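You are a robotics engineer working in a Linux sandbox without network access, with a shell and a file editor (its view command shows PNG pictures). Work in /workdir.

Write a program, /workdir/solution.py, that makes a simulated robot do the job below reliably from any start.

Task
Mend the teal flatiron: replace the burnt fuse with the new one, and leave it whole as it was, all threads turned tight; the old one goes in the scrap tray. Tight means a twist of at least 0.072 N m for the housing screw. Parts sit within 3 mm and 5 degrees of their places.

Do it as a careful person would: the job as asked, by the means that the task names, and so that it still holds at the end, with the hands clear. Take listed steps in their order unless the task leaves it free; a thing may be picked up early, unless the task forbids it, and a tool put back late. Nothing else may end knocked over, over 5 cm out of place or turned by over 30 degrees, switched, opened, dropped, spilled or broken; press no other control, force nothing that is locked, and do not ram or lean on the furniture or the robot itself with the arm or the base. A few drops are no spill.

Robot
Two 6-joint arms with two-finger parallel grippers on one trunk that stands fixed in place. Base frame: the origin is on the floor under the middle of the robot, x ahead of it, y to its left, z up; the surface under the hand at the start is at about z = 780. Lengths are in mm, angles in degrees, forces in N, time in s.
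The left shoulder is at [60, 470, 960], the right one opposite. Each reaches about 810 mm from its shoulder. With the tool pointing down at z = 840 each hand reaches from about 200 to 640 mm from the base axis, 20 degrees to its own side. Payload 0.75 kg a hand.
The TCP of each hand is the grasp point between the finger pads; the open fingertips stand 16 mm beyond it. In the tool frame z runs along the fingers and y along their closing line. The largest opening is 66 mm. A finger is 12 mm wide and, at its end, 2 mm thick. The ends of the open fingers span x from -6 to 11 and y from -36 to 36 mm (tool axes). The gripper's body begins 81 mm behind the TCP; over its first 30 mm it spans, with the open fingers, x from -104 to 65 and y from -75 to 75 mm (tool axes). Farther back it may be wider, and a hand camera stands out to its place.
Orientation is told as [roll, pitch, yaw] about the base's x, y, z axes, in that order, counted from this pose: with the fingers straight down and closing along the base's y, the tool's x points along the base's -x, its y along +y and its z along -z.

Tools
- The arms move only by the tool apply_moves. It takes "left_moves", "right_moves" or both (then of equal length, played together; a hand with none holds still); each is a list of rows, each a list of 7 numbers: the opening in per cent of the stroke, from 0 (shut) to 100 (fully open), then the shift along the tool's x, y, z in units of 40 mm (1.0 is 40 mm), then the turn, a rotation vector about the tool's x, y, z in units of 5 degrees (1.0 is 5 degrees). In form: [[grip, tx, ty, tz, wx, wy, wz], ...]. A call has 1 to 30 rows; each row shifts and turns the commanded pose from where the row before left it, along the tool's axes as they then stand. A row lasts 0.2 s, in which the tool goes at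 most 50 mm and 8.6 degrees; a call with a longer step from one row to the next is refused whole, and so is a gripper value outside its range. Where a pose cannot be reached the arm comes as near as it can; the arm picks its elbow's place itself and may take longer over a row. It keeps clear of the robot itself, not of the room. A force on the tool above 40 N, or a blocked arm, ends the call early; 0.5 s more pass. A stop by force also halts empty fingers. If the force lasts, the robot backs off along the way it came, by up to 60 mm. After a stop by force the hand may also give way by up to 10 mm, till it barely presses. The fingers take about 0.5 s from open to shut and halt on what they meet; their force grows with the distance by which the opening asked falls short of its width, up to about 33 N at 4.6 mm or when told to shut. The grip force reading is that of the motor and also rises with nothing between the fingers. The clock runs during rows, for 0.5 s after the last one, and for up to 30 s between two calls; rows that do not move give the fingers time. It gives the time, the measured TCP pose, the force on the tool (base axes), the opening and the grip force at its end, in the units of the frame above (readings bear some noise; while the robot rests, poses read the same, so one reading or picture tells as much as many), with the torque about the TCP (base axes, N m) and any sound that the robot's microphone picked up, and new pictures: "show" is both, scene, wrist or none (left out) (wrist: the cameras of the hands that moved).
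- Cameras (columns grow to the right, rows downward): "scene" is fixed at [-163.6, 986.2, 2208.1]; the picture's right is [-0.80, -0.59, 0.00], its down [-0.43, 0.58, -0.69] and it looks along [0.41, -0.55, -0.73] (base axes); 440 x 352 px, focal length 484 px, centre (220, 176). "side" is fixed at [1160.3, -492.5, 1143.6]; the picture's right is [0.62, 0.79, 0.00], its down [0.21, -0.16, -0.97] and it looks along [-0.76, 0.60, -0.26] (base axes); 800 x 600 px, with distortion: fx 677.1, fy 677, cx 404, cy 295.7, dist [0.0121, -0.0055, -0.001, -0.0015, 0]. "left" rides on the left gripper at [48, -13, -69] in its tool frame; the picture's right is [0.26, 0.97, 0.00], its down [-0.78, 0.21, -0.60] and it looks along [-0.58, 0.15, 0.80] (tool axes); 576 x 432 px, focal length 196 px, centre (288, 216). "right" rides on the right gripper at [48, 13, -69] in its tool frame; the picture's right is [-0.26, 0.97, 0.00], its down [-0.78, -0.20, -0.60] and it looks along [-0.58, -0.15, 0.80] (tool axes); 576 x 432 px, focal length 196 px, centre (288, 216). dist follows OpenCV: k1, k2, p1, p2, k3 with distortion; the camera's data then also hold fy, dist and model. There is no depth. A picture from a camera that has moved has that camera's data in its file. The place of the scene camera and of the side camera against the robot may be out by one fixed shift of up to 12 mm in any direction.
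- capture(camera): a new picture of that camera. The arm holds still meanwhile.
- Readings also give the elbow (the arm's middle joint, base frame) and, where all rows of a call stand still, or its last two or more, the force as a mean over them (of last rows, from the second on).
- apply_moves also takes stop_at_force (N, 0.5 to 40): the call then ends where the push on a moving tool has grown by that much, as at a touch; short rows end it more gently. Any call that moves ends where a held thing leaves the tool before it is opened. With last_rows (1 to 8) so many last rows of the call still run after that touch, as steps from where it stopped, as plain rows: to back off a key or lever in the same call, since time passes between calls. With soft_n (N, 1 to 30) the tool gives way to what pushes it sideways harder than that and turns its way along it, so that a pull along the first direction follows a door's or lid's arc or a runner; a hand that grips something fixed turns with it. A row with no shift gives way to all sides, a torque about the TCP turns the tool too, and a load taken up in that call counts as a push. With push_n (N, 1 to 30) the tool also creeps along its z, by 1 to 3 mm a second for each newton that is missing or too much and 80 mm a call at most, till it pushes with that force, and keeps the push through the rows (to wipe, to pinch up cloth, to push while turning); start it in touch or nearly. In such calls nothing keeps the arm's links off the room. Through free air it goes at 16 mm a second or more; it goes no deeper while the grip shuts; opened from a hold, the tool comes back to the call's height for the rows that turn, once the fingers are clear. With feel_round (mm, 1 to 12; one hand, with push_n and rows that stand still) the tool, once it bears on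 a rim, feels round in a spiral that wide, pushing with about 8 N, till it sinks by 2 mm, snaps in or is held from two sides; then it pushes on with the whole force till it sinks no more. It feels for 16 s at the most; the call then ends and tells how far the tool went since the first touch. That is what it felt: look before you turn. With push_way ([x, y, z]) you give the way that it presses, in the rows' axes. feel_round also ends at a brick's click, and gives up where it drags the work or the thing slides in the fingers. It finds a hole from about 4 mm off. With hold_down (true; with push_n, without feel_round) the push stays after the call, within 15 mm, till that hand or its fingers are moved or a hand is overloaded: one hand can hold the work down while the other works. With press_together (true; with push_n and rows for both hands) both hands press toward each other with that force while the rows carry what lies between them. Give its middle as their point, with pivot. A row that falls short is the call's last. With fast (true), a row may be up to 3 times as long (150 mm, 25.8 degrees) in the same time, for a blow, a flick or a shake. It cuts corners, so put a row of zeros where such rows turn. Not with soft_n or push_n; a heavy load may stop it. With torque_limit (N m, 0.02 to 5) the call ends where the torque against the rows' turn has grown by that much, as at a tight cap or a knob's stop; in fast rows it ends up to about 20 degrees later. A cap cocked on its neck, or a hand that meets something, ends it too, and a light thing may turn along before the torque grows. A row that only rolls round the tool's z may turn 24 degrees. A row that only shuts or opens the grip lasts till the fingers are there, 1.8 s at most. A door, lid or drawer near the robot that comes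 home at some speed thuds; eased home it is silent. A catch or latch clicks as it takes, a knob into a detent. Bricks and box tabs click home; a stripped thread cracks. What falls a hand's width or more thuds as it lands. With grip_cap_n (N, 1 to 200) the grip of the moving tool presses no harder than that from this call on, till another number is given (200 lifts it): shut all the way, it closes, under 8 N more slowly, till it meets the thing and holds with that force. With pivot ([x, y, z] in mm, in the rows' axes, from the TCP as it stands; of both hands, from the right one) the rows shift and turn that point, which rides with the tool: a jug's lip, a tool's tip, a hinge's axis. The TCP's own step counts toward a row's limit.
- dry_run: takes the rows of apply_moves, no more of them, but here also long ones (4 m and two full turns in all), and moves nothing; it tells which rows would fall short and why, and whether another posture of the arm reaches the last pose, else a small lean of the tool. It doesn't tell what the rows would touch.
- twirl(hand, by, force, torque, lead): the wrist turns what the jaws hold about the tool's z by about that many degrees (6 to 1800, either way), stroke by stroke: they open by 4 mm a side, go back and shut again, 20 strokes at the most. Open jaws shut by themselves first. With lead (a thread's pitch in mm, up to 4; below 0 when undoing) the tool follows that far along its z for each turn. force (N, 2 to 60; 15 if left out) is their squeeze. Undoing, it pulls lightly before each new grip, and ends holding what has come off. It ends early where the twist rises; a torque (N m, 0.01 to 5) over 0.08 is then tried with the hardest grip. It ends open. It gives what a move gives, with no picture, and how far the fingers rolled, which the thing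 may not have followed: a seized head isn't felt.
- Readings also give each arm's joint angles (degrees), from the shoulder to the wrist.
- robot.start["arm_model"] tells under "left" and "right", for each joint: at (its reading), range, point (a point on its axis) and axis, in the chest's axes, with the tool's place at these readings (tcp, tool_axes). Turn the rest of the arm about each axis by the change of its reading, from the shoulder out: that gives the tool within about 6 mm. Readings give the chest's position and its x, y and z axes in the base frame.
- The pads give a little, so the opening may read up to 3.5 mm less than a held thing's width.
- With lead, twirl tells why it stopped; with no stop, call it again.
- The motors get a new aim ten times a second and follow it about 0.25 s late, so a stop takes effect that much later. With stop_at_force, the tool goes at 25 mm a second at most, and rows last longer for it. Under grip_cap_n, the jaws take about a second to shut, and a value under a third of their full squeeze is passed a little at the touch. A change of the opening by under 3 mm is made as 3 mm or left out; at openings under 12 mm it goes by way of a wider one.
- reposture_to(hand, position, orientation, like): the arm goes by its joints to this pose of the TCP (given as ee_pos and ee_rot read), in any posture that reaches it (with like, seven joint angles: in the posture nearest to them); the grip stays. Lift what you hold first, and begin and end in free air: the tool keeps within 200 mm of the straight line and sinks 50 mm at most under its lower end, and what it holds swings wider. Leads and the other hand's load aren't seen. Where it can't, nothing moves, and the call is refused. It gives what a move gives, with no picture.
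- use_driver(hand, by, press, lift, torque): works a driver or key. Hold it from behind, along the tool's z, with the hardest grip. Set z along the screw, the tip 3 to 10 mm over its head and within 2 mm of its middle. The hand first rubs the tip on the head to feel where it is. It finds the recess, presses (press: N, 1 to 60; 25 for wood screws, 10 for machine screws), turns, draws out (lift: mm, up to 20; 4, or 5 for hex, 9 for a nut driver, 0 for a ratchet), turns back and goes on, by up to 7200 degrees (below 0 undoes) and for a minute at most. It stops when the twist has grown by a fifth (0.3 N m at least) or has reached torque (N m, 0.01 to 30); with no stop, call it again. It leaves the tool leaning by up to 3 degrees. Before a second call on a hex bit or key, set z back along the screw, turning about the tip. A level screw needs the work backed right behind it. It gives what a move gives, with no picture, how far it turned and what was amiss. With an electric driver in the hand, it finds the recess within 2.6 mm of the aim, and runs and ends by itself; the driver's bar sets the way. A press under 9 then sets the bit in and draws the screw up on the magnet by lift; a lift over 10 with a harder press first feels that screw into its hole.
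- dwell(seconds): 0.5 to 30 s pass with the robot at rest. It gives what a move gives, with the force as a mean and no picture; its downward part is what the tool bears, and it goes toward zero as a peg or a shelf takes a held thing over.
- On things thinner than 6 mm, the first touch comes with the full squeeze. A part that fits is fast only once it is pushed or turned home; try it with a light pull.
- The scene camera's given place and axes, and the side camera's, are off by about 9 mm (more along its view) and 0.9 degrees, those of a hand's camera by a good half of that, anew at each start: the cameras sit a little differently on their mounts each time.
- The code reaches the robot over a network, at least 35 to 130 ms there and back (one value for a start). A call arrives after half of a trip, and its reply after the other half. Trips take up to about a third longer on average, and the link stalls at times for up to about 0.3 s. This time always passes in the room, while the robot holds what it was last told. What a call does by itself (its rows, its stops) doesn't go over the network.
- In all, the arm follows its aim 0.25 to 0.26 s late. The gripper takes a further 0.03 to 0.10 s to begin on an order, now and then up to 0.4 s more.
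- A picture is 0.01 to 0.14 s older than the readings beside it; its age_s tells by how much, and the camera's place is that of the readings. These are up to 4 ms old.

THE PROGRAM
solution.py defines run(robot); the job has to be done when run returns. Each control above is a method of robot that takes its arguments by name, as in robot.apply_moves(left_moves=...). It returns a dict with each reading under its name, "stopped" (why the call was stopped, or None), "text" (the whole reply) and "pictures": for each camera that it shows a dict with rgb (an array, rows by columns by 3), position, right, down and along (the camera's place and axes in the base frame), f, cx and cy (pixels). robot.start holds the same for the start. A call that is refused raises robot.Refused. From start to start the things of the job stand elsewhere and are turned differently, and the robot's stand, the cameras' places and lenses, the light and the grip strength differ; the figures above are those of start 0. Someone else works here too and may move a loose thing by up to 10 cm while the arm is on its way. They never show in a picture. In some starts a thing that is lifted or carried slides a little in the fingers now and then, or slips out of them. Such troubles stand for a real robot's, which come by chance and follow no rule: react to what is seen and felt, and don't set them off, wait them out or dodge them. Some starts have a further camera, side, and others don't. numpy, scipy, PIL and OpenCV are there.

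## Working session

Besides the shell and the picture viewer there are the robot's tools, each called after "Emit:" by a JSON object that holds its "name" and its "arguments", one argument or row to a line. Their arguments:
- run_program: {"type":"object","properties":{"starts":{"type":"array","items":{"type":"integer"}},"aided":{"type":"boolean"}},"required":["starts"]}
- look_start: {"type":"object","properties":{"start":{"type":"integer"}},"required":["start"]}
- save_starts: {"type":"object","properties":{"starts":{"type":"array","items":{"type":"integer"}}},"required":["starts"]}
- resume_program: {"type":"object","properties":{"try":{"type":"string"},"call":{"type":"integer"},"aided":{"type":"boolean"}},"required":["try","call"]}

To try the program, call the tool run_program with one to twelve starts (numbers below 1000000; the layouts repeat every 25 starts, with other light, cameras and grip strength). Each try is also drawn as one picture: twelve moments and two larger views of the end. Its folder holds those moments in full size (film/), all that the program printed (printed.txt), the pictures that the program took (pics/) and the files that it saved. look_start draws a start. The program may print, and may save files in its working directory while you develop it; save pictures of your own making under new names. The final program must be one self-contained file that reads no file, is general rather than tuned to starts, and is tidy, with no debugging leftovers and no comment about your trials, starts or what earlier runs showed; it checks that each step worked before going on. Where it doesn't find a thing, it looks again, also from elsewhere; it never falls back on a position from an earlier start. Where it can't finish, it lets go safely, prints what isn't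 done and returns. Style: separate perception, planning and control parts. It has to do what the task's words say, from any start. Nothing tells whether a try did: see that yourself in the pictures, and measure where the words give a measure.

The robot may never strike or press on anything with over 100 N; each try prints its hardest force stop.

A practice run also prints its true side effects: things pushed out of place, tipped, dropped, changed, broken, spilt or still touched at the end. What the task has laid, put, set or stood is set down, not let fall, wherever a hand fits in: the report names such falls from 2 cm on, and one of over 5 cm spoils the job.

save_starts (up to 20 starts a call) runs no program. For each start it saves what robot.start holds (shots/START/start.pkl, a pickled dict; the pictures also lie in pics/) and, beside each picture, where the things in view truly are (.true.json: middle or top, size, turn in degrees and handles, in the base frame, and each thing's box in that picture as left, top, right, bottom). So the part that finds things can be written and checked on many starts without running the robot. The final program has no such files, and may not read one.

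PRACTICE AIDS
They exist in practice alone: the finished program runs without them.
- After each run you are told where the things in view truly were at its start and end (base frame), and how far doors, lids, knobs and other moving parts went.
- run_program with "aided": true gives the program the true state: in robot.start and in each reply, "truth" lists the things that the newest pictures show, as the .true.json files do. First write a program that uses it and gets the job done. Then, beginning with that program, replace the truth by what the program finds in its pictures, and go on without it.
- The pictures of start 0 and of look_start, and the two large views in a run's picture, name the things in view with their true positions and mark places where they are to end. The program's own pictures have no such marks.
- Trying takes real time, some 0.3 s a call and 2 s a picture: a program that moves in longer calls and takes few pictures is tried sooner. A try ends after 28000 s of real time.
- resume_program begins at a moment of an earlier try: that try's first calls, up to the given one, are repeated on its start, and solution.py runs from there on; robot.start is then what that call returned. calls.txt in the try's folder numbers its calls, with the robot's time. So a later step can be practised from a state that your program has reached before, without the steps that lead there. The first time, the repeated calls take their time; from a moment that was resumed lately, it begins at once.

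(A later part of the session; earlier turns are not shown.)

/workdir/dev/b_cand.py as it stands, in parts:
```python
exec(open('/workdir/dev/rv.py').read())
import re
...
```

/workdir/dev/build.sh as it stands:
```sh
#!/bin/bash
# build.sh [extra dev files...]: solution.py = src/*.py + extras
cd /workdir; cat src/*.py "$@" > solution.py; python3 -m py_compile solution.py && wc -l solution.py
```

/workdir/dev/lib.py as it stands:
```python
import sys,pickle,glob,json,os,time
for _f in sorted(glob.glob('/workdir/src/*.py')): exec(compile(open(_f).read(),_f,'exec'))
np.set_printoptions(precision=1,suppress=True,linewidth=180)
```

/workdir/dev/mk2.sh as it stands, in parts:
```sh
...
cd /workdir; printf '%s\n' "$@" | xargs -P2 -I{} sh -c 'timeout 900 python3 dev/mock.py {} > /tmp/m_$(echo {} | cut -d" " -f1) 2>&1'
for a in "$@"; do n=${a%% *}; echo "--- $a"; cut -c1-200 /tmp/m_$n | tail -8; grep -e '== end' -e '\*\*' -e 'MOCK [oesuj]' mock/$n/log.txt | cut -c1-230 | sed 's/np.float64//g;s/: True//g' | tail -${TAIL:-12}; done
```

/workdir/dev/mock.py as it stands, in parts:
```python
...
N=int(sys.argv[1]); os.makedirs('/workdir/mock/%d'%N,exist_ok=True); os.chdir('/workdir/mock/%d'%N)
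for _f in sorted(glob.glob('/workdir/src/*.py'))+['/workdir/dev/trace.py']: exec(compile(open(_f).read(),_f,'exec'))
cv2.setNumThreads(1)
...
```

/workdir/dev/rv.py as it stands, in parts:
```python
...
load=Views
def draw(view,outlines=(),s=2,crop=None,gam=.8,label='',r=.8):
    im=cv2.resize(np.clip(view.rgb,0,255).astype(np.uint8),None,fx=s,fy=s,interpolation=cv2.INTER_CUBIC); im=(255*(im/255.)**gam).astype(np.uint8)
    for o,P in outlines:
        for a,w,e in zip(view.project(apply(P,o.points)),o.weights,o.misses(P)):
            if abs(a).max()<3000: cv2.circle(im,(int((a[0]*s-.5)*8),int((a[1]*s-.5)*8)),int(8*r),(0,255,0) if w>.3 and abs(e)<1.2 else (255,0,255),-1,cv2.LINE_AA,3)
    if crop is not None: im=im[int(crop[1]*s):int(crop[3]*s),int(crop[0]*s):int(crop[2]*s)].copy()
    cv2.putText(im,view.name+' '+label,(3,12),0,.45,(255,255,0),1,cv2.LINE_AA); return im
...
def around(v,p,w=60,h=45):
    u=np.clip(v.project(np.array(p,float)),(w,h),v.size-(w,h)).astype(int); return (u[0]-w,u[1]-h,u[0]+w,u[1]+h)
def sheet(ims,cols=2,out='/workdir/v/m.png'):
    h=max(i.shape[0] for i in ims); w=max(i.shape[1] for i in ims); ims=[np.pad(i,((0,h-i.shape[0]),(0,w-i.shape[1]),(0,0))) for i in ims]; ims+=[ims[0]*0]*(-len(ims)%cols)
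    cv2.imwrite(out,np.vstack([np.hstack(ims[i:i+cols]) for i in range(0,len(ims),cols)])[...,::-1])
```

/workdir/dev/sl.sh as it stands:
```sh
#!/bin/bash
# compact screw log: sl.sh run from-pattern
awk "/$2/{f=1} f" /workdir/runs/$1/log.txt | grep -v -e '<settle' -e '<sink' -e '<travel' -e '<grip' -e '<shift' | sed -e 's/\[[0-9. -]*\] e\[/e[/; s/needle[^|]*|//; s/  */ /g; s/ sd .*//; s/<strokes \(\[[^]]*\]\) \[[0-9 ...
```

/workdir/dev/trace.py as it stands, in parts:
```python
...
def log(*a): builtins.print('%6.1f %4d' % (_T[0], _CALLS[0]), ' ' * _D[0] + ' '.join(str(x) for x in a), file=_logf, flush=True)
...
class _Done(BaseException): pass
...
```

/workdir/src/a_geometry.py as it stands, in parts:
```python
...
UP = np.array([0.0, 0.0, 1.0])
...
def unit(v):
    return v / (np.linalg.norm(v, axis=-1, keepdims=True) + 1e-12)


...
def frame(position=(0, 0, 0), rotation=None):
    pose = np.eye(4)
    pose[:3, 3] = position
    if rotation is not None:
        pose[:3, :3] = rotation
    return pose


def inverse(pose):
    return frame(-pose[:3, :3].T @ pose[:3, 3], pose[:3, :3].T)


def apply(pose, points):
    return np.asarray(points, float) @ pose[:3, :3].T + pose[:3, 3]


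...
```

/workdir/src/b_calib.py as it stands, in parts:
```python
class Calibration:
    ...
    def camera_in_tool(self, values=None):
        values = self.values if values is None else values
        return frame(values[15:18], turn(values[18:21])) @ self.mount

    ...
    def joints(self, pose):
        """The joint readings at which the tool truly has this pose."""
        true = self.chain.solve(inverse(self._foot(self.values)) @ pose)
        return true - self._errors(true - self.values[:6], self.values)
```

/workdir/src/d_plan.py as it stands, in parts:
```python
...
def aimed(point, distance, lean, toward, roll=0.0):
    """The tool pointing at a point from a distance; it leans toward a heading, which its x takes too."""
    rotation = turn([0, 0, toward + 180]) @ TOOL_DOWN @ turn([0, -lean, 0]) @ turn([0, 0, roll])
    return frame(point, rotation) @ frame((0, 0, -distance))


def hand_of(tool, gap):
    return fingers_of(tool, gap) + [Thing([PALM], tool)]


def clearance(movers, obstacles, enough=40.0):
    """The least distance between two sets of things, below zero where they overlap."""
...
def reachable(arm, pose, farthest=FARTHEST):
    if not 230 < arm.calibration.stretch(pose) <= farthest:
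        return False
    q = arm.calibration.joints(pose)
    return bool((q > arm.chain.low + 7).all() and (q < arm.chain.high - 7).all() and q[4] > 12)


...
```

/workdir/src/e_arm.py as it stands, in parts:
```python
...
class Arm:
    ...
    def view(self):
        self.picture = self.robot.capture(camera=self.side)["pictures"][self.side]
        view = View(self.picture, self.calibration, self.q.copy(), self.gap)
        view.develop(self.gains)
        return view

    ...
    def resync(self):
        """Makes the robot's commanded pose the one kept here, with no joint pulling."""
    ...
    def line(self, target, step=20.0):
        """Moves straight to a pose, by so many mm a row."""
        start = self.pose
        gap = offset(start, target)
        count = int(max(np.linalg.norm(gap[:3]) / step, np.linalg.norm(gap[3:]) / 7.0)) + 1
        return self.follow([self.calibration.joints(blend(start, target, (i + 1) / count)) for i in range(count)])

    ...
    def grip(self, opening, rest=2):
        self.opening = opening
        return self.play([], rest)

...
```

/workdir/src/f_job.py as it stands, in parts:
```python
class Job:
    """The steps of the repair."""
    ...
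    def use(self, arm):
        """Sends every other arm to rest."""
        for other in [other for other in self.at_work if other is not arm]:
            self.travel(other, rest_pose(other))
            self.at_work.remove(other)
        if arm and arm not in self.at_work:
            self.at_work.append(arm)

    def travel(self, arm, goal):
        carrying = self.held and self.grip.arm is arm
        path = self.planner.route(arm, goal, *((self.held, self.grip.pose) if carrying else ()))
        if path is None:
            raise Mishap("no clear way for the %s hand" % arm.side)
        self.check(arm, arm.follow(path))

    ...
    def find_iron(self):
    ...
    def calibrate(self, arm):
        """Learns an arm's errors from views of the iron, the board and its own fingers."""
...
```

```bash
cd /workdir; cat > dev/e43.py <<'E'
def _steps43(self):
    def shape():
        for arm in self.arms: arm.resync()
        self.find_iron()
        for arm in self.at_work + [a for a in self.arms if a not in self.at_work]: self.calibrate(arm)
        self.use(None); L, R = self.arms; out = []
        def seen(yaw): return aimed((330, 70, 1040), 0, 0, yaw)
        L.opening = 14.0; self.travel(L, seen(180))
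        along = np.array([-0.1, 1, 0.05]); along = unit(along); right = unit(np.cross(along, UP)); down = np.cross(along, right)
        cam = frame((345, -85, 1070), np.c_[right, down, along]); tool = cam @ inverse(R.calibration.camera_in_tool())
        log('observer', reachable(R, tool), R.calibration.joints(tool), [clearance(hand_of(tool, 66), hand_of(seen(y), 66), 80) for y in range(0, 360, 45)])
        R.opening = 66.0; self.travel(R, tool)
        for yaw, op in ((180, 14), (180, 50), (135, 14), (90, 14), (90, 50), (45, 14), (0, 14), (225, 14), (270, 14)):
            if not reachable(L, seen(yaw)): log('skip', yaw); continue
            L.opening = op; L.line(seen(yaw)); L.grip(op, 3); v = R.view()
            out.append(dict(rgb=R.picture['rgb'], cam=v.camera, f=v.f, c=v.centre, tool=L.pose, gap=L.gap, yaw=yaw))
        pickle.dump(out, open('shape.pkl', 'wb'))
        raise _Done()
    return [('shape', shape)]
Job.steps = _steps43
E
cat > dev/mockx.sh <<'E'
#!/bin/bash
# mockx.sh extra.py START [args]: mock with an extra dev file
cd /workdir; x=$1; shift; EXTRA=/workdir/$x python3 dev/mock.py "$@"
E
chmod +x dev/mockx.sh; sed -i "s|+\['/workdir/dev/trace.py'\]: exec|+['/workdir/dev/trace.py']+os.environ.get('EXTRA','').split(): exec|" dev/mock.py; dev/mockx.sh dev/e43.py 5; tail -22 mock/5/log.txt | cut -c1-200
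```

```text
 138.4   69 MOCK joint limit [-55.7  26.4  57.2  -1.   95.1 259.2]
 138.4   69 MOCK joint limit [-55.7  26.4  57.2  -1.   95.1 259.2]
 143.3   70  MOCK joint limit [-55.7  26.4  57.2  -1.   95.1 259.2]
 143.3   70  MOCK joint limit [-55.7  26.4  57.2  -1.   95.1 259.2]
 143.3   70  MOCK joint limit [-55.7  26.4  57.2  -1.   95.1 259.2]
 144.5   70 <grip [14,3] [ 329.7   70.  1039.6]  F[ 0.9  0.2 -0.2] tz 0.000 gap 14.0 
 144.5   71 VIEW 25 right 
 144.5   72 MOCK joint limit [-55.7  26.4  57.2  -1.1  95.1 252.5]
 144.5   72 MOCK joint limit [-55.7  26.4  57.2  -1.1  95.1 246. ]
 144.5   72 MOCK joint limit [-55.7  26.4  57.2  -1.1  95.1 239.6]
 144.5   72 MOCK joint limit [-55.7  26.4  57.2  -1.1  95.1 233.1]
 144.5   72 MOCK joint limit [-55.7  26.4  57.2  -1.1  95.1 226.7]
 144.5   72 MOCK joint limit [-55.7  26.4  57.2  -1.   95.1 220.3]
 144.5   72 MOCK joint limit [-55.7  26.4  57.2  -1.   95.1 213.8]
 144.5   72 MOCK joint limit [-55.7  26.4  57.2  -1.   95.1 213.8]
 146.8   73  MOCK joint limit [-55.7  26.4  57.2  -1.   95.1 213.8]
 146.8   73  MOCK joint limit [-55.7  26.4  57.2  -1.   95.1 213.8]
 146.8   73  MOCK joint limit [-55.7  26.4  57.2  -1.   95.1 213.8]
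 148.0   73 <grip [14,3] [ 329.7   70.  1039.6]  F[-0.4 -1.5  0.2] tz 0.000 gap 14.0 
 148.0   74 VIEW 26 right 
 148.0   74 == end wall 40
 148.0   74 MOCK end {'heel rest': True, 'housing': True, 'tank': True, 'skirt': True, 'burnt fuse': True, 'new fuse': False, 'needle': True} {'rear': 0.0, 'nose': 0.0} needle True old fuse from tray 
```

```bash
cd /workdir; grep observer mock/5/log.txt | sed 's/np.float64//g' | cut -c1-400; sed -i 's/L.opening = op; L.line(seen(yaw))/L.opening = op; self.travel(L, seen(yaw))/; s/((180, 14), (180, 50).*):$/((225, 14), (270, 14), (270, 50), (180, 14), (180, 50), (135, 14), (90, 14), (45, 14), (0, 14)):/' dev/e43.py;  dev/mockx.sh dev/e43.py 5; grep -c MOCK mock/5/log.txt; grep -e skip -e '\*\*' mock/5/log.txt; dev/build.sh dev/trace.py dev/e43.py
```

```text
 112.0   46 observer True [ 45.7  33.8 105.4 143.7  96.7  17.8] [(6.610151174462025), (1.6544713864891918), (12.484725286502501), (3.5345873794475153), (-0.38810623818885936), (1.448319428734802), (10.728068893469452), (-0.31399412913345337)]
1
2032 solution.py
```

```bash
cd /workdir; sed -i 's/frame((345, -85, 1070)/frame((350, -105, 1035)/; s/np.array(\[-0.1, 1, 0.05\])/np.array([-0.1, 1, 0.15])/' dev/e43.py;  dev/mockx.sh dev/e43.py 5; grep -c MOCK mock/5/log.txt; grep -e skip -e '\*\*' -e observer mock/5/log.txt | sed 's/np.float64//g' | cut -c1-400; dev/build.sh dev/trace.py dev/e43.py
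```

```text
1
 112.0   46 observer True [ 44.6  39.6 105.4 145.  106.8  15.5] [(23.425236856873827), (25.520936253233693), (27.377833420269074), (21.479803770603027), (23.65453350695169), (25.386803833462405), (41.52093625323369), (26.61142406916831)]
2032 solution.py
```

Emit:
{"name": "run_program", "arguments": {
  "starts": [55]
}}

```text
start 55: the program ran to its end; ended at 182 s after 75 calls; force stops 0; side effects: none; picture: runs/056_start55/film.png
truly, at the start (base frame, mm): black skirt middle [355.0, 133.0, 818.0], turned 90.0 degrees; teal housing middle [354.0, 132.0, 874.0], turned 90.0 degrees; new fuse middle [461.0, -13.0, 800.0], turned -53.0 degrees; housing screw middle [355.0, 214.0, 850.0], turned 90.0 degrees; red steam needle middle [355.0, 187.0, 841.0], turned 90.0 degrees; white heel rest middle [355.0, 16.0, 856.0], turned 90.0 degrees; scrap top [415.0, -190.0, 797.0], turned -90.0 degrees; cross screwdriver middle [300.0, -150.0, 808.0], turned -90.0 degrees; grey soleplate middle [355.0, 118.0, 822.0], turned 90.0 degrees; scrap tray middle [415.0, -190.0, 804.0], turned -90.0 degrees; iron job board middle [415.0, 120.0, 791.0], turned -90.0 degrees
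truly, at the end (base frame, mm): black skirt middle [355.0, 133.0, 818.0], turned 90.0 degrees; teal housing middle [354.0, 132.0, 874.0], turned 90.0 degrees; new fuse middle [461.0, -13.0, 800.0], turned -53.0 degrees; housing screw middle [355.0, 214.0, 850.0], turned 90.0 degrees; red steam needle middle [355.0, 187.0, 841.0], turned 90.0 degrees; white heel rest middle [355.0, 16.0, 856.0], turned 90.0 degrees; scrap top [415.0, -190.0, 797.0], turned -90.0 degrees; grey soleplate middle [355.0, 118.0, 822.0], turned 90.0 degrees; cross screwdriver middle [300.0, -150.0, 808.0], turned -90.0 degrees; iron job board middle [415.0, 120.0, 791.0], turned -90.0 degrees; scrap tray middle [415.0, -190.0, 804.0], turned -90.0 degrees
```

```bash
cd /workdir; cat > dev/tmp.py <<'E'
exec(open('/workdir/dev/rv.py').read())
S=pickle.load(open('/workdir/runs/056_start55/shape.pkl','rb')); ims=[]
for d in S:
    if (d['yaw'],round(d['gap']/10)) not in((270,1),(180,1),(90,1),(0,1)): continue
    # rectify onto the tool's plane that faces the camera
    T=d['tool']; eye=apply(inverse(T),d['cam'][:3,3]); ax=0 if abs(eye[1])>abs(eye[0]) else 1; s=3.2
    u,z=np.meshgrid(np.arange(-110,90,1/s) if ax==0 else np.arange(-100,100,1/s),np.arange(-110,25,1/s)); P=np.zeros(u.shape+(3,)); P[...,ax]=u; P[...,2]=z
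    if ax==0: P[...,1]=np.sign(eye[1])*10
    loc=apply(inverse(d['cam'])@T,P); px=(loc[...,:2]/loc[...,2:]*d['f']+d['c']-.5).astype(np.float32)
    im=cv2.remap(d['rgb'],px,None,cv2.INTER_CUBIC); im=(255*(im/255.)**.55).astype(np.uint8)
    u0=u[0,0]
    for g in range(-100,101,20): cv2.line(im,(int((g-u0)*s),0),(int((g-u0)*s),8),(255,255,0)); cv2.putText(im,str(g),(int((g-u0)*s)-10,20),0,.35,(255,255,0))
    for g in range(-100,21,20): cv2.line(im,(0,int((g+110)*s)),(8,int((g+110)*s)),(255,255,0)); cv2.putText(im,str(g),(10,int((g+110)*s)+4),0,.35,(255,255,0))
    for t in hand_of(np.eye(4),d['gap']):
        for so in t.solids:
            c=apply(t.pose,so.corners); y0=P[0,0,1-ax]; k=(y0-eye[1-ax])/(c[:,1-ax]-eye[1-ax]); c=eye+(c-eye)*k[:,None]
            cv2.polylines(im,[cv2.convexHull(np.int32(np.c_[(c[:,ax]-u0)*s,(c[:,2]+110)*s]))],True,(0,255,0),1)
    cv2.putText(im,'yaw %d eye %s'%(d['yaw'],eye.round()),(200,420),0,.5,(255,0,0)); ims.append(im)
sheet(ims,2); print(len(ims))
E
python3 dev/tmp.py
```

```text
4
```

View /workdir/v/m.png

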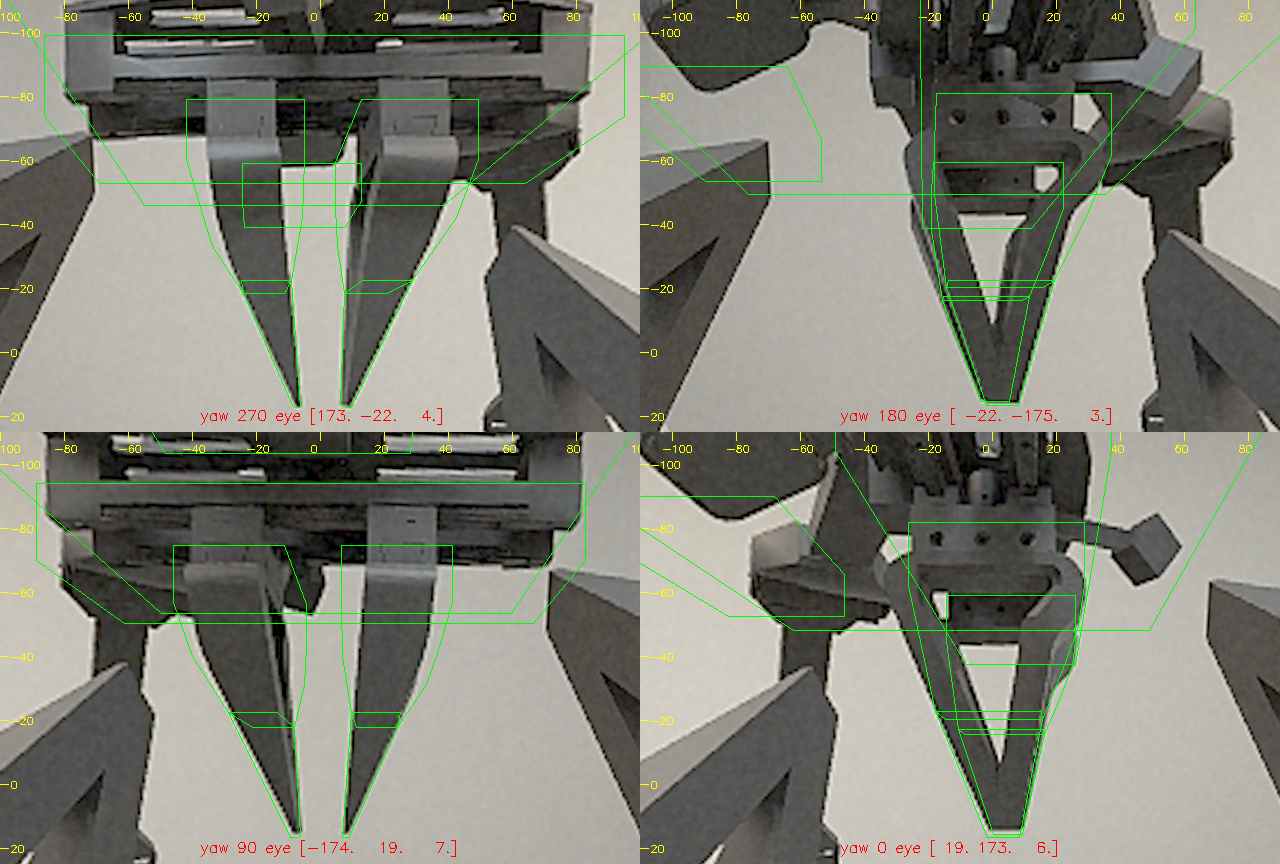

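```bash
cd /workdir; dev/sl.sh 055_start62 '== undo the nose' 150 | awk '($1>=257&&$1<=271)||($1>=301&&$1<=316)' | cut -c1-150; echo 50; dev/sl.sh 055_start50 '== undo the rear' 150 | grep -v sight | head -32;  echo 67; dev/sl.sh 055_start67 '== undo the nose' 150 | grep -v sight | grep -B7 -m2 '\*\*'
```

```text
257 <ready e[ 0.7 -0.2 -1.1 0.3 0.5 0. ] F[-2.5 2.4 3.7] tz 0.020 gap 13.8 
258 S[3,-45.00,13.50] F[-4.1 9.5 10.7] tz 0.080 gap 0 
260 VIEW 54 left screw [406, 24, 855] y92| screw [403, 213, 852] y132| sp [405, 117, 822] y91
260 sight iron q0.61 n124 d [-1.4 -1.3 0.2 -0.1 0. 0.6]
268 <ready e[ 0.8 -0.4 2.2 -0.4 -0.7 0. ] F[-2.5 0.1 5.8] tz -0.041 gap 14 
269 S[3,-45.00,13.50] F[-1.4 -0.2 7.8] tz 0.010 gap 0 
271 VIEW 55 left new fuse [307, 56, 799] y141| screw [404, 9, 859] y93 t1| screw [399, 197, 853] y128 t1| heel rest [542, -222, 837] y0| sp [401, 101,
271 sight iron q0.36 n135 d [-0.4 -2. 0. -0.1 -0.1 -2.1]
301 <ready e[-0.2 0.6 -1.1 0.2 0.2 0.1] F[-1. 1.7 5. ] tz 0.030 gap 13.7 
302 S[3,-45.00,13.50] F[-2.8 5.9 12.2] tz 0.098 gap 0 
304 VIEW 61 left screw [403, 9, 855] y93| screw [395, 198, 852] y0| sp [399, 102, 822] y93
304 sight iron q0.63 n124 d [-1.4 -3.8 0.1 -0.1 -0. -0.3]
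313 <ready e[ 0.3 -0.6 -0.9 0.1 0.3 0. ] F[-2.2 2.8 4.4] tz 0.029 gap 14 
314 S[3,-45.00,13.50] F[0.4 0.3 6.4] tz 0.039 gap 0 
316 VIEW 62 left new fuse [296, 28, 799] y143| screw [393, -17, 855] y94| screw [383, 172, 852] y10| heel rest [540, -242, 837] y2| sp [388, 76, 822] 
316 sight iron q0.17 n138 d [-1.9 0.2 -0. 0. 0. -0.9]
50
89 == undo the rear screw wall 203
89 >stand_over rear
89 <stance stance(right rear lean 6 to 180 sw 14) 
91 VIEW 27 right screw [454, -76, 850] y90
91 <locate iron [454.5 24.6 854. ] [454.4 32.4 787.3] y90.1.1 
94 VIEW 28 right 
94 >turn_screw stance(right rear lean 6 to 180 sw 14) -0.35 12 5
101 <ready e[ 0.5 -0.5 -1.7 -0.5 0.3 -0.1] F[-7.4 -8.6 7.5] tz -0.019 gap 22.9 
102 S[3,-24.00,13.50] F[-0.4 -2.8 10.2] tz 0.274 gap 7.5 
104 VIEW 29 right screw [455, -73, 850] y140| screw [456, 116, 850] y90| sp [456, 21, 822] y90
105 <ready e[ 1.1 -0.4 -1.3 0.6 -0.2 0.1] F[-1.6 -3.6 9.8] tz 0.174 gap 13.9 
106 S[3,-24.00,13.50] F[-1.4 -3.1 5.9] tz 0.384 gap 7.5 
108 VIEW 30 right screw [456, -72, 851] y-162| screw [456, 117, 850] y90| needle [456, 90, 841] y90
108 >turn_screw stance(right rear lean 6 to 180 sw 14) -7.16 14 3
109 <ready e[ 1.2 -1. -0.8 0.8 -0.2 0.1] F[ 2.6 -1.3 8.9] tz 0.281 gap 14.2 
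110 S[3,-28.00,13.50] F[ 0.5 -1.2 11.6] tz 0.151 gap 7.2 
111 S[3,-28.00,13.50] F[-1.5 -3.2 10.9] tz 0.091 gap 0 
113 VIEW 31 right screw [457, -68, 851] y-62| screw [454, 121, 850] y91| sp [456, 25, 822] y91
119 <ready e[ 1.4 -0.4 1.9 -0.2 -0. -0.2] F[ 2.3 -0.8 4.7] tz 0.052 gap 13.9 
120 S[3,-28.00,13.50] F[-1.6 -5.2 4.5] tz 0.332 gap 7.5 
121 S[3,-28.00,13.50] F[ 2.5 -2.3 6.8] tz 0.482 gap 7.8 
122 S[3,-28.00,13.50] F[-3.7 -7. 2.6] tz 0.352 gap 7.5 
123 S[3,-28.00,13.50] F[-2.4 -6.8 1.9] tz 0.400 gap 7.8 
125 VIEW 32 right screw [457, -68, 851] y-161| screw [454, 121, 850] y93| heel rest [432, -307, 835] y0| sp [456, 26, 822] y91
131 <ready e[ 1. -0.5 2.7 0.3 -0.2 -0.2] F[ 2.7 -1. 4. ] tz 0.088 gap 13.9 
132 S[3,-28.00,13.50] F[ 1.4 -1.8 2.9] tz 0.287 gap 7.8 
133 S[3,-28.00,13.50] F[-0.2 -2.7 1.6] tz 0.340 gap 7.8 
135 VIEW 33 right screw [455, -62, 852] y-34 t1| screw [452, 127, 856] y94 t1| heel rest [431, -306, 835] y0| sp [453, 32, 825] y91 t1
136 <back_off [454.2 -64.9 888.4] F[ 0.1 -0.5 -2.6] tz -0.026 gap 13.9 
136 ** Mishap the iron is not where it was
136 == undo the rear screw wall 529
136 >stand_over rear
67
307 <ready e[ 0.7 -0.1 -1.6 0.4 0.1 -0.1] F[-4.2 4.3 4.4] tz 0.031 gap 13.9 
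308 S[3,-45.00,13.50] F[ 2.7 -1.9 4.5] tz 0.059 gap 7.8 
310 VIEW 54 left screw [456, 26, 855] y-173| screw [454, 215, 852] y89| sp [455, 120, 822] y91
319 <ready e[ 0.5 -0.1 -1.7 0.1 0.5 -0.2] F[-0.9 1. 4.4] tz -0.040 gap 13.9 
320 S[3,-45.00,13.50] F[-5.3 4.9 7.7] tz 0.030 gap 6.7 
322 VIEW 55 left screw [456, 24, 855] y-175| screw [458, 213, 852] y-125| sp [457, 117, 822] y89
323 <back_off [454.1 212.9 887.7] F[ 1.2 0.8 -2.3] tz 0.009 gap 13.9 
323 ** Mishap the iron is not where it was
--
350 S[3,-24.00,13.50] F[ 3.1 -3.6 6.6] tz 0.050 gap 7.8 
352 VIEW 59 left new fuse [441, -45, 799] y-170| screw [456, 25, 855] y-171| screw [457, 213, 852] y-17| sp [457, 118, 822] y90
352 >turn_screw stance(left nose lean 0 to 0 sw 22.5) -5.26 22.50 3
360 <ready e[ 0.6 -0.8 -2.4 -0. 0.4 -0.1] F[-1.6 0.7 4.5] tz 0.009 gap 13.9 
361 S[3,-45.00,13.50] F[0.5 1.5 9.3] tz 0.020 gap 0 
363 VIEW 60 left screw [455, 24, 855] y-169 t1| sp [454, 118, 822] y91 t1
364 <back_off [463. 210.7 888.8] F[ 0.8 0. -1. ] tz 0.000 gap 13.9 
364 ** Mishap the iron is not where it was
```

```bash
cd /workdir; cat > dev/tmp.py <<'E'
exec(open('/workdir/dev/rv.py').read())
V=load('055_start62'); ims=[]
for k in (46,47,52,53,54,55):
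    v=V[k]; ims.append(draw(v,s=4,crop=around(v,apply(v.tool,(0,0,10)),53,42),gam=.7))
sheet(ims,3)
E
python3 dev/tmp.py
```

```text
(no output)
```

View /workdir/v/m.png

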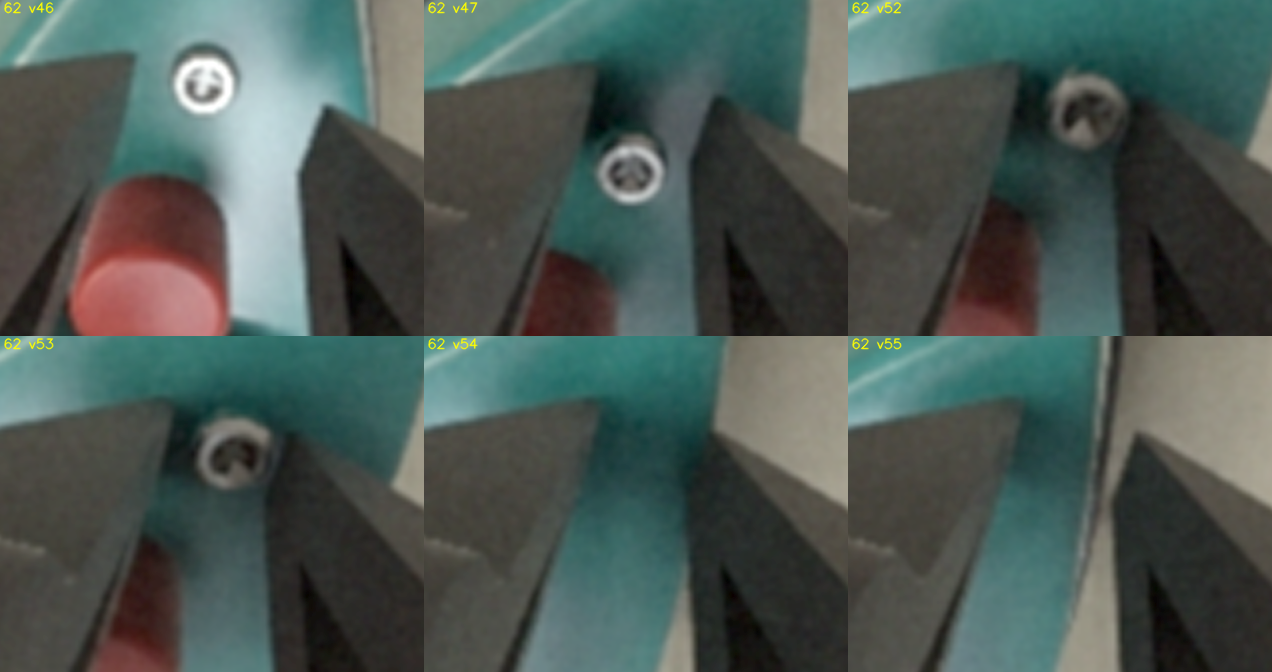

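```bash
cd /workdir; dev/sl.sh 055_start58 '== undo the rear' 150 | grep -v sight | sed 's/heel rest[^|]*|//' | head -64; for n in 62 67; do dev/sl.sh 055_start$n '== undo the rear' 150 | sed '/== undo the nose/q' | grep -e VIEW | grep -o 'sp \[.*' | tr '\n' ' '; echo; done
```

```text
81 == undo the rear screw wall 193
81 >stand_over rear
81 <stance stance(right rear lean 27 to 168 sw 19.2) 
83 VIEW 27 right 
83 <locate iron [501. 130.9 853.9] [500.7 138.7 787.2] y90.6.2 
86 VIEW 28 right 
86 >turn_screw stance(right rear lean 27 to 168 sw 19.2) -0.35 12 5
93 <ready e[ 1. 0. 1.2 0.1 0.7 -0.1] F[1.3 0.7 7.8] tz 0.033 gap 22.1 
94 S[3,-24.00,13.50] F[-5.2 -4.8 3.6] tz 0.036 gap 7.5 
96 VIEW 29 right screw [506, 25, 850] y117| screw [506, 214, 850] y90| sp [506, 118, 822] y90
103 <ready e[ 0.3 1.5 0.4 0.1 -0.2 -0.1] F[1.4 2.6 6.3] tz 0.021 gap 13 
104 S[3,-24.00,13.50] F[-6.3 -7.2 5.8] tz 0.028 gap 7.3 
106 VIEW 30 right screw [505, 25, 850] y152
106 >turn_screw stance(right rear lean 27 to 168 sw 19.2) -7.16 19.20 3
107 <ready e[-0.9 -1. 1.2 -0.3 0.4 -0.5] F[-2.1 -2.2 5.4] tz 0.025 gap 13.8 
108 S[3,-38.40,13.50] F[ 2.4 -0.5 10.4] tz 0.045 gap 7.3 
110 VIEW 31 right screw [506, 25, 851] y-148| screw [505, 214, 850] y90| needle [505, 187, 841] y90
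121 <ready e[ 1.1 1. 1.1 -0.6 0. 0. ] F[2.7 1.4 5.4] tz 0.008 gap 13.5 
122 S[3,-38.40,13.50] F[1.6 0.6 7.8] tz 0.074 gap 7.5 
124 VIEW 32 right screw [506, 25, 851] y-59
138 <ready e[ 1.5 0. 0.9 0. 0.2 -0.3] F[-1. -1.6 3.3] tz -0.002 gap 13.3 
139 S[3,-38.40,13.50] F[-2.9 -3.6 7.9] tz 0.108 gap 7.5 
140 S[3,-38.40,13.50] F[ 0.1 -0.2 12.4] tz 0.073 gap 7.5 
141 S[3,-38.40,13.50] F[-0.3 -0.2 8.1] tz 0.069 gap 7.8 
142 S[3,-38.40,13.50] F[-5.2 -5.1 4. ] tz 0.041 gap 7.8 
144 VIEW 33 right screw [506, 24, 852] y-59| screw [506, 213, 850] y90| needle [506, 186, 841] y90
145 <ready e[0.5 0.7 0.8 0.2 0.4 0.2] F[ 0.3 -1. 7.8] tz 0.044 gap 13.8 
146 S[3,-38.40,13.50] F[ 6.3 5.9 10.5] tz 0.084 gap 7.8 
148 VIEW 34 right screw [505, 25, 852] y15| screw [506, 214, 850] y90| needle [506, 187, 841] y90
149 <ready e[-0.4 0.5 0.8 0.4 0.7 0.1] F[ 6.8 5.3 11.9] tz 0.033 gap 13.5 
150 S[3,-38.40,13.50] F[2.1 2. 9. ] tz 0.034 gap 7.8 
151 S[3,-38.40,13.50] F[ 4.7 4.6 11.1] tz 0.050 gap 7.8 
152 S[3,-38.40,13.50] F[-1. 0.5 8.8] tz 0.106 gap 7.8 
153 S[3,-38.40,13.50] F[1.6 0.4 6.5] tz 0.101 gap 7.8 
155 VIEW 35 right screw [506, 24, 852] y-35| screw [506, 213, 850] y90| needle [506, 186, 841] y90
156 <ready e[-0.1 0.1 0.8 0.1 0.4 -0. ] F[-0.7 0.9 9.2] tz 0.039 gap 13.3 
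157 S[3,-38.40,13.50] F[-1.7 -2. 6.2] tz 0.087 gap 7.8 
158 S[3,-38.40,13.50] F[ 8. 6. 11.3] tz 0.068 gap 7.8 
159 S[3,-38.40,13.50] F[ 1.1 0.9 10.2] tz 0.123 gap 7.8 
160 S[3,-38.40,13.50] F[ 0. -0.4 9.6] tz 0.123 gap 7.8 
162 VIEW 36 right screw [506, 24, 853] y-83| screw [506, 213, 850] y91
163 <ready e[0.3 0.3 0.8 0.4 0.1 0.1] F[0. 1.5 9.3] tz 0.054 gap 13.3 
164 S[3,-38.40,13.50] F[-1.1 -1.9 5.1] tz 0.070 gap 7.8 
165 S[3,-38.40,13.50] F[ 5.1 4.5 13.2] tz 0.046 gap 7.8 
166 S[3,-38.40,13.50] F[ 0.6 -0.4 6.4] tz 0.051 gap 7.8 
167 S[3,-38.40,13.50] F[-0.5 -1. 8. ] tz 0.076 gap 7.8 
169 VIEW 37 right new fuse [417, 9, 799] y-168| screw [506, 24, 854] y-127|  sp [506, 117, 822] y90
170 <ready e[ 0.5 -0.6 0.8 0.1 0.4 0.1] F[ 4.8 1.1 14.8] tz -0.003 gap 13.8 
171 S[3,-38.40,13.50] F[-2.1 -0.8 7. ] tz 0.142 gap 7.8 
172 S[3,-38.40,13.50] F[-3.8 -3.1 0.3] tz 0.002 gap 13.8 
174 VIEW 38 right screw [506, 24, 854] y-53| screw [507, 213, 850] y90| sp [506, 118, 822] y90
175 <ready e[-0.2 -0.5 0.6 2.1 -1. -0.2] F[ 3.4 0.7 15.3] tz 0.016 gap 13.8 
176 S[3,-38.40,13.50] F[ 4. 2. 11.6] tz 0.102 gap 7.8 
178 VIEW 39 right screw [506, 24, 854] y11| screw [506, 213, 850] y91| sp [506, 117, 822] y90
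185 <back_off [491.7 17.1 899.8] F[ 5.5 5.4 -0.8] tz 0.004 gap 13.8 
185 ** Mishap the fingers do not get round the rear screw
185 == undo the rear screw wall 835
185 >stand_over rear
185 <stance stance(right rear lean 27 to 168 sw 19.2) 
187 VIEW 40 right screw [505, 24, 854] y17| screw [506, 213, 850] y90| sp [506, 118, 822] y90
187 <locate iron [502.9 130.1 854.1] [502.5 137.9 787.4] y90.5.3 
190 VIEW 41 right 
190 >turn_screw stance(right rear lean 27 to 168 sw 19.2) -0.35 12 5
212 <back_off [488.7 15.1 893.4] F[ 2.8 1.9 -2.3] tz -0.019 gap 21.8 
sp [405, 119, 822] y90 sp [406, 118, 822] y90 sp [405, 118, 822] y90 sp [406, 118, 822] y90 sp [406, 117, 822] y90 sp [407, 117, 822] y90| scrap tray [466, -190,  sp [406, 117, 822] y90 
sp [454, 118, 822] y90 sp [455, 118, 822] y90 sp [456, 118, 822] y90 sp [457, 118, 822] y90| scrap tray [539, -161, 805] y-31 sp [456, 118, 822] y90 sp [456, 117, 822] y90| scrap tray [538, -161, 805] y-31 
```

```bash
cd /workdir; cat > dev/tmp.py <<'E'
exec(open('/workdir/dev/rv.py').read())
ims=[]
for run,ks in (('055_start53',(34,35,37,41)),('055_start62',(36,39,42,44)),('055_start58',(30,33,37,40)),('055_start67',(29,33,37,45))):
  V=load(run)
  for k in ks:
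    v=V[k]; ims.append(draw(v,s=4,crop=around(v,apply(v.tool,(0,0,12)),40,30),gam=.6))
sheet(ims,4)
E
python3 dev/tmp.py
```

```text
(no output)
```

View /workdir/v/m.png

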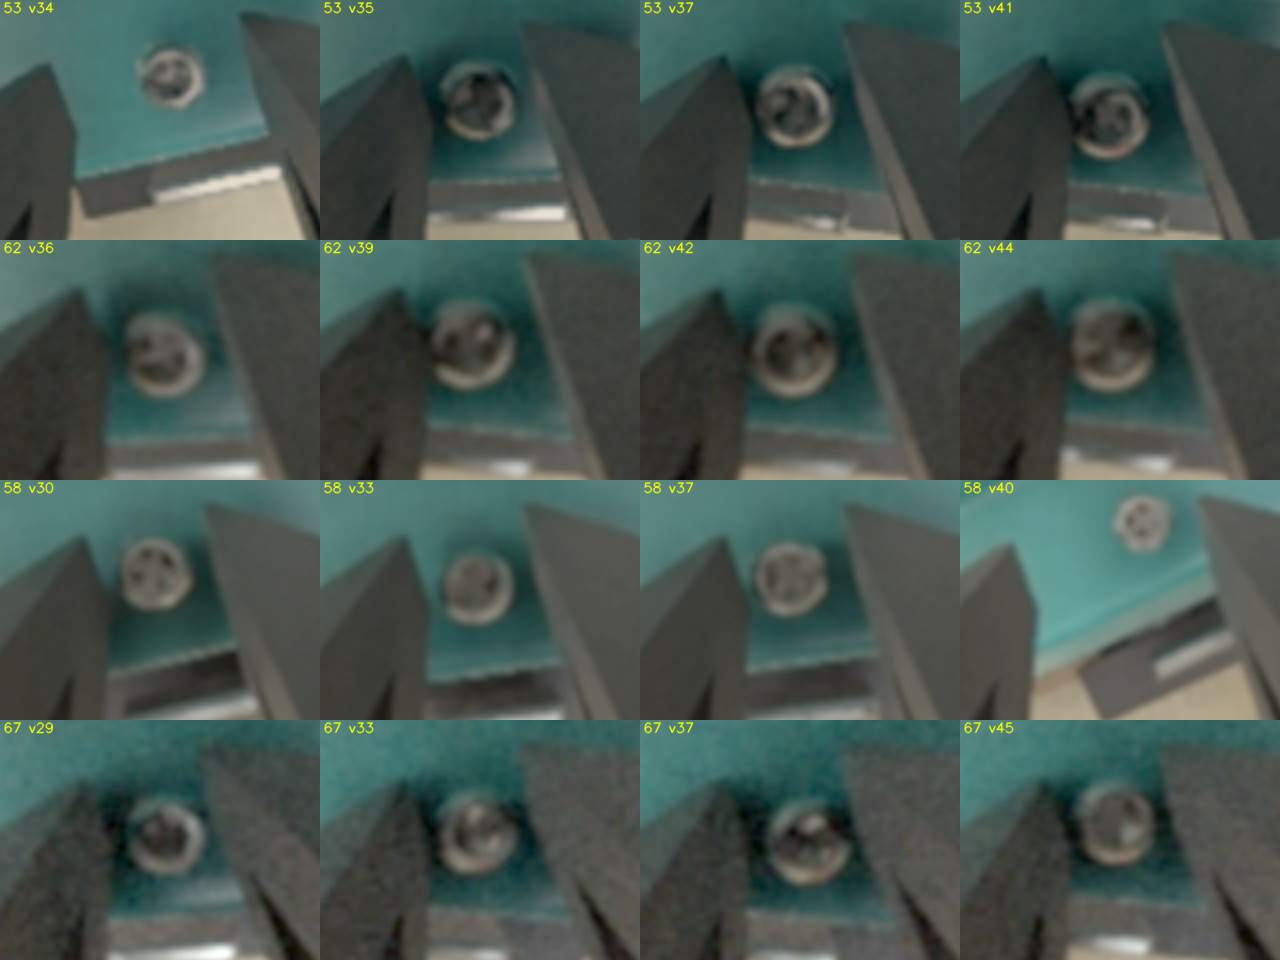

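```bash
cd /workdir; awk '$2>=171 && $2<=234' runs/055_start58/log.txt | grep -v -e VIEW -e sight | sed 's/  */ /g' | cut -c1-150 | head -40; python3 - <<'E'
import pickle,numpy as np
np.set_printoptions(precision=2,suppress=True,linewidth=200)
M=pickle.load(open('/workdir/runs/055_start58/moves.pkl','rb'))
for m in M:
    if 190<=m[0]<=211 and m[8] is not None: print(m[0],'want',m[8]-m[2],'got',m[5]-m[2],'c-q',m[6]-m[5],m[7].round())
print(m[5])
E
```

```text
 396.8 171 <strokes [3,-38.40,13.50] [502.5 23.1 865.1] F[-2.1 -0.8 7. ] tz 0.142 gap 7.8 
 398.9 172 <strokes [3,-38.40,13.50] [503.1 22.7 868.1] F[-3.8 -3.1 0.3] tz 0.002 gap 13.8 
 399.7 173 <grip [13.50,1] [503.2 22.8 868.3] F[-4.5 -4. -0.4] tz -0.021 gap 13.8 
 400.9 175 <sink [0.59,True] [502.6 22. 865.4] e[-0.2 -0.5 0.6 2.1 -1. -0.2] F[ 3.4 0.7 15.3] tz 0.016 gap 13.8 
 400.9 175 <ready [502.6 22. 865.4] e[-0.2 -0.5 0.6 2.1 -1. -0.2] F[ 3.4 0.7 15.3] tz 0.016 gap 13.8 
 407.4 176 <strokes [3,-38.40,13.50] [502.7 23. 864.9] F[ 4. 2. 11.6] tz 0.102 gap 7.8 
 409.3 177 <grip [13.50,1] [503.6 22.9 865.7] F[1.8 1.5 0.5] tz -0.019 gap 13.8 
 414.4 183 <settle [497. 18.8 869.7] e[-6. -3.6 1.1 -0.4 1. -0.4] F[-6.1 -6.3 13.3] tz -0.032 gap 13.8 
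 415.4 184 <sink [4.71,True] [497.9 19.1 869.3] e[-5.1 -3.3 4.7 -1.2 -0.7 3.3] F[-12.7 -12.2 19.8] tz -0.015 gap 13.0 
 416.9 185 <back_off [491.7 17.1 899.8] F[ 5.5 5.4 -0.8] tz 0.004 gap 13.8 
 416.9 185 ** Mishap the fingers do not get round the rear screw
 416.9 185 == undo the rear screw wall 835
 416.9 185 >stand_over rear
 416.9 185 <stance stance(right rear lean 27 to 168 sw 19.2) 
 420.2 186 <travel right [495.8 12.3 904.4] e[-4.5 -7. -5.1 4.2 -2.8 -1.6] F[-6.2 -5. -0.8] tz -0.016 gap 21.8 
 420.2 187 <locate iron [502.9 130.1 854.1] [502.5 137.9 787.4] y90.5 t0.3 
 422.5 190 >turn_screw stance(right rear lean 27 to 168 sw 19.2) -0.35 12 5
 428.8 196 <settle [495.3 15.9 865.2] e[-7.1 -7.2 -9.7 -1.3 2.1 -0.4] F[-5.9 -6.6 11.3] tz 0.058 gap 21.8 
 428.8 196 <sink [0.44,True] [495.3 15.9 865.2] e[-7.1 -7.2 0.4 -1.3 2.1 -0.4] F[-5.9 -6.6 11.3] tz 0.058 gap 21.8 
 433.9 201 <settle [496.8 19.1 865.6] e[-5.6 -4. -3.2 -0.2 1. -0.6] F[-6.3 -5.2 5.7] tz 0.061 gap 21.8 
 433.9 201 <sink [0.83,True] [496.8 19.1 865.6] e[-5.6 -4. 0.8 -0.2 1. -0.6] F[-6.3 -5.2 5.7] tz 0.061 gap 21.8 
 438.8 206 <settle [496.3 17.6 865.2] e[-6.1 -5.5 -3.5 -0.2 1.3 -0.6] F[1.4 1. 8.5] tz 0.102 gap 21.6 
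 438.8 206 <sink [0.52,True] [496.3 17.6 865.2] e[-6.1 -5.5 0.5 -0.2 1.3 -0.6] F[1.4 1. 8.5] tz 0.102 gap 21.6 
 443.9 211 <settle [496.8 18.4 865.3] e[-5.6 -4.6 -3.4 -0.6 1. -0.7] F[-5.4 -3.7 8.5] tz 0.075 gap 21.8 
 443.9 211 <sink [0.59,True] [496.8 18.4 865.3] e[-5.6 -4.6 0.6 -0.6 1. -0.7] F[-5.4 -3.7 8.5] tz 0.075 gap 21.8 
 445.5 212 <back_off [488.7 15.1 893.4] F[ 2.8 1.9 -2.3] tz -0.019 gap 21.8 
 445.5 212 ** Mishap the fingers do not get round the rear screw
 445.5 212 == undo the rear screw wall 892
 445.5 212 >stand_over rear
 445.5 212 <stance stance(right rear lean 27 to 168 sw 19.2) 
 448.5 213 <travel right [496. 14. 905.7] e[-3.7 -6.1 -4.1 4.2 -2.6 -1.8] F[-5.7 -4.9 -0.8] tz -0.003 gap 21.8 
 448.5 214 <locate iron [503.5 133.1 854.2] [503.1 140.9 787.5] y90.9 t0.3 
 450.9 217 >turn_screw stance(right rear lean 27 to 168 sw 19.2) -0.35 12 5
 456.0 222 <settle [493.9 13.9 863.7] e[-10. -11.9 -13.8 -1.1 3.9 -0.4] F[-1.7 -8.1 14.4] tz -0.043 gap 21.1 
 456.0 222 <sink [-1.05,True] [493.9 13.9 863.7] e[-10. -11.9 -1. -1.1 3.9 -0.4] F[-1.7 -8.1 14.4] tz -0.043 gap 21.1 
 461.1 227 <settle [495.5 16.7 863.3] e[-8.5 -9.1 -5.5 -1.7 3.1 -0.9] F[ -6.5 -12.6 21.7] tz -0.030 gap 21.8 
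 461.1 227 <sink [-1.46,True] [495.5 16.7 863.3] e[-8.5 -9.1 -1.5 -1.7 3.1 -0.9] F[ -6.5 -12.6 21.7] tz -0.030 gap 21.8 
 465.2 231 <settle [491.4 23.7 868.6] e[-12.5 -2.1 -0.2 -0.2 1.1 0.5] F[-6.8 -3.5 16. ] tz -0.093 gap 21.3 
 466.2 232 <sink [3.98,True] [492. 24.3 868.8] e[-12. -1.5 4. -0.5 1.4 0.1] F[-15.8 -11.2 24.5] tz -0.130 gap 20.5 
 467.8 233 <back_off [494.7 14. 899.5] F[ 4.5 5.1 -1.6] tz 0.020 gap 21.8 
193 want [  0.1    6.2  -14.61  -3.31  12.79   3.68] got [-0.01  0.71 -3.6  -3.84  5.81  3.75] c-q [  0.23   9.09 -21.19  -2.56  16.35   3.23] [-7. -6. -0.]
194 want [  0.11   5.49 -11.01   0.53   6.98  -0.07] got [-0.01  1.47 -3.21  3.71  3.59 -5.37] c-q [  0.24  11.36 -25.42  -2.73  17.72   4.76] [-4. -4. -1.]
195 want [ 0.12  4.02 -7.8  -3.18  3.39  5.3 ] got [ 0.06  1.54 -1.48 -2.71  0.78  5.  ] c-q [  0.29  12.58 -27.48  -2.59  19.04   4.03] [-7. -5.  1.]
196 want [ 0.06  2.47 -6.32 -0.47  2.61  0.3 ] got [-0.07  1.51 -3.07 -0.14  2.64  0.63] c-q [  0.35  12.82 -24.42  -2.62  18.26   3.52] [-6. -7. 11.]
198 want [  0.19   5.22 -12.4   -3.11  12.23   3.4 ] got [ 0.09  0.23 -2.48 -3.7   5.79  3.44] c-q [  0.36   8.02 -18.81  -2.64  14.94   2.91] [-6. -6. -0.]
199 want [ 0.1   4.99 -9.92  0.59  6.44 -0.04] got [ 0.02  1.77 -3.54  3.39  3.29 -4.44] c-q [  0.34   9.72 -22.08  -2.39  16.28   3.92] [-7. -6.  1.]
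200 want [ 0.08  3.22 -6.38 -2.8   3.14  4.4 ] got [ 0.06  0.65 -1.16 -1.55  0.53  2.74] c-q [  0.28  11.36 -25.4   -2.86  17.87   4.59] [-5. -5.  0.]
201 want [ 0.02  2.58 -5.22 -1.25  2.61  1.66] got [ 0.02  0.74 -1.14 -0.71  1.06  1.81] c-q [  0.25  12.51 -26.05  -3.09  18.69   4.08] [-6. -5.  6.]
203 want [  0.16   5.36 -12.62  -3.35  11.82   3.36] got [ 0.15  0.35 -2.14 -4.07  5.16  3.19] c-q [  0.38   8.17 -19.52  -2.68  15.45   3.07] [-5. -6.  0.]
204 want [  0.01   5.02 -10.48   0.72   6.66   0.16] got [-0.06  1.3  -3.25  3.64  3.36 -1.61] c-q [  0.44  10.32 -23.54  -2.87  16.94   4.68] [-6. -5. -0.]
205 want [ 0.07  3.71 -7.23 -2.92  3.3   1.77] got [-0.01  0.84 -1.43 -2.17  0.49  1.37] c-q [  0.45  12.15 -27.26  -2.85  18.73   4.64] [-7. -6. -0.]
206 want [ 0.08  2.87 -5.8  -0.75  2.81  0.4 ] got [-0.06  0.85 -1.32  0.08  1.37  0.38] c-q [  0.51  13.41 -26.45  -3.27  19.4    4.42] [1. 1. 8.]
208 want [  0.39   5.77 -13.53  -3.85  12.28  -0.53] got [ 0.14  1.18 -4.22 -4.81  6.56  0.91] c-q [  0.63   8.03 -19.03  -2.78  14.95   2.99] [-6. -5. -0.]
209 want [ 0.25  4.59 -9.31  0.95  5.72 -1.43] got [ 0.15  0.93 -1.91  3.92  1.79 -6.44] c-q [  0.69  10.26 -23.53  -2.93  17.22   4.76] [-3. -4. -0.]
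210 want [ 0.1   3.66 -7.4  -2.97  3.93  5.01] got [ 0.16  0.95 -2.   -2.08  1.41  4.02] c-q [  0.53  11.88 -26.67  -2.95  18.47   4.61] [-6. -6. -1.]
211 want [-0.06  2.72 -5.4  -0.89  2.52  0.98] got [-0.01  1.05 -1.72 -0.75  1.45  1.51] c-q [  0.54  12.81 -25.66  -3.07  18.81   3.97] [-5. -4.  8.]
[ 43.23  56.06  38.58  18.17  65.31 127.41]
```

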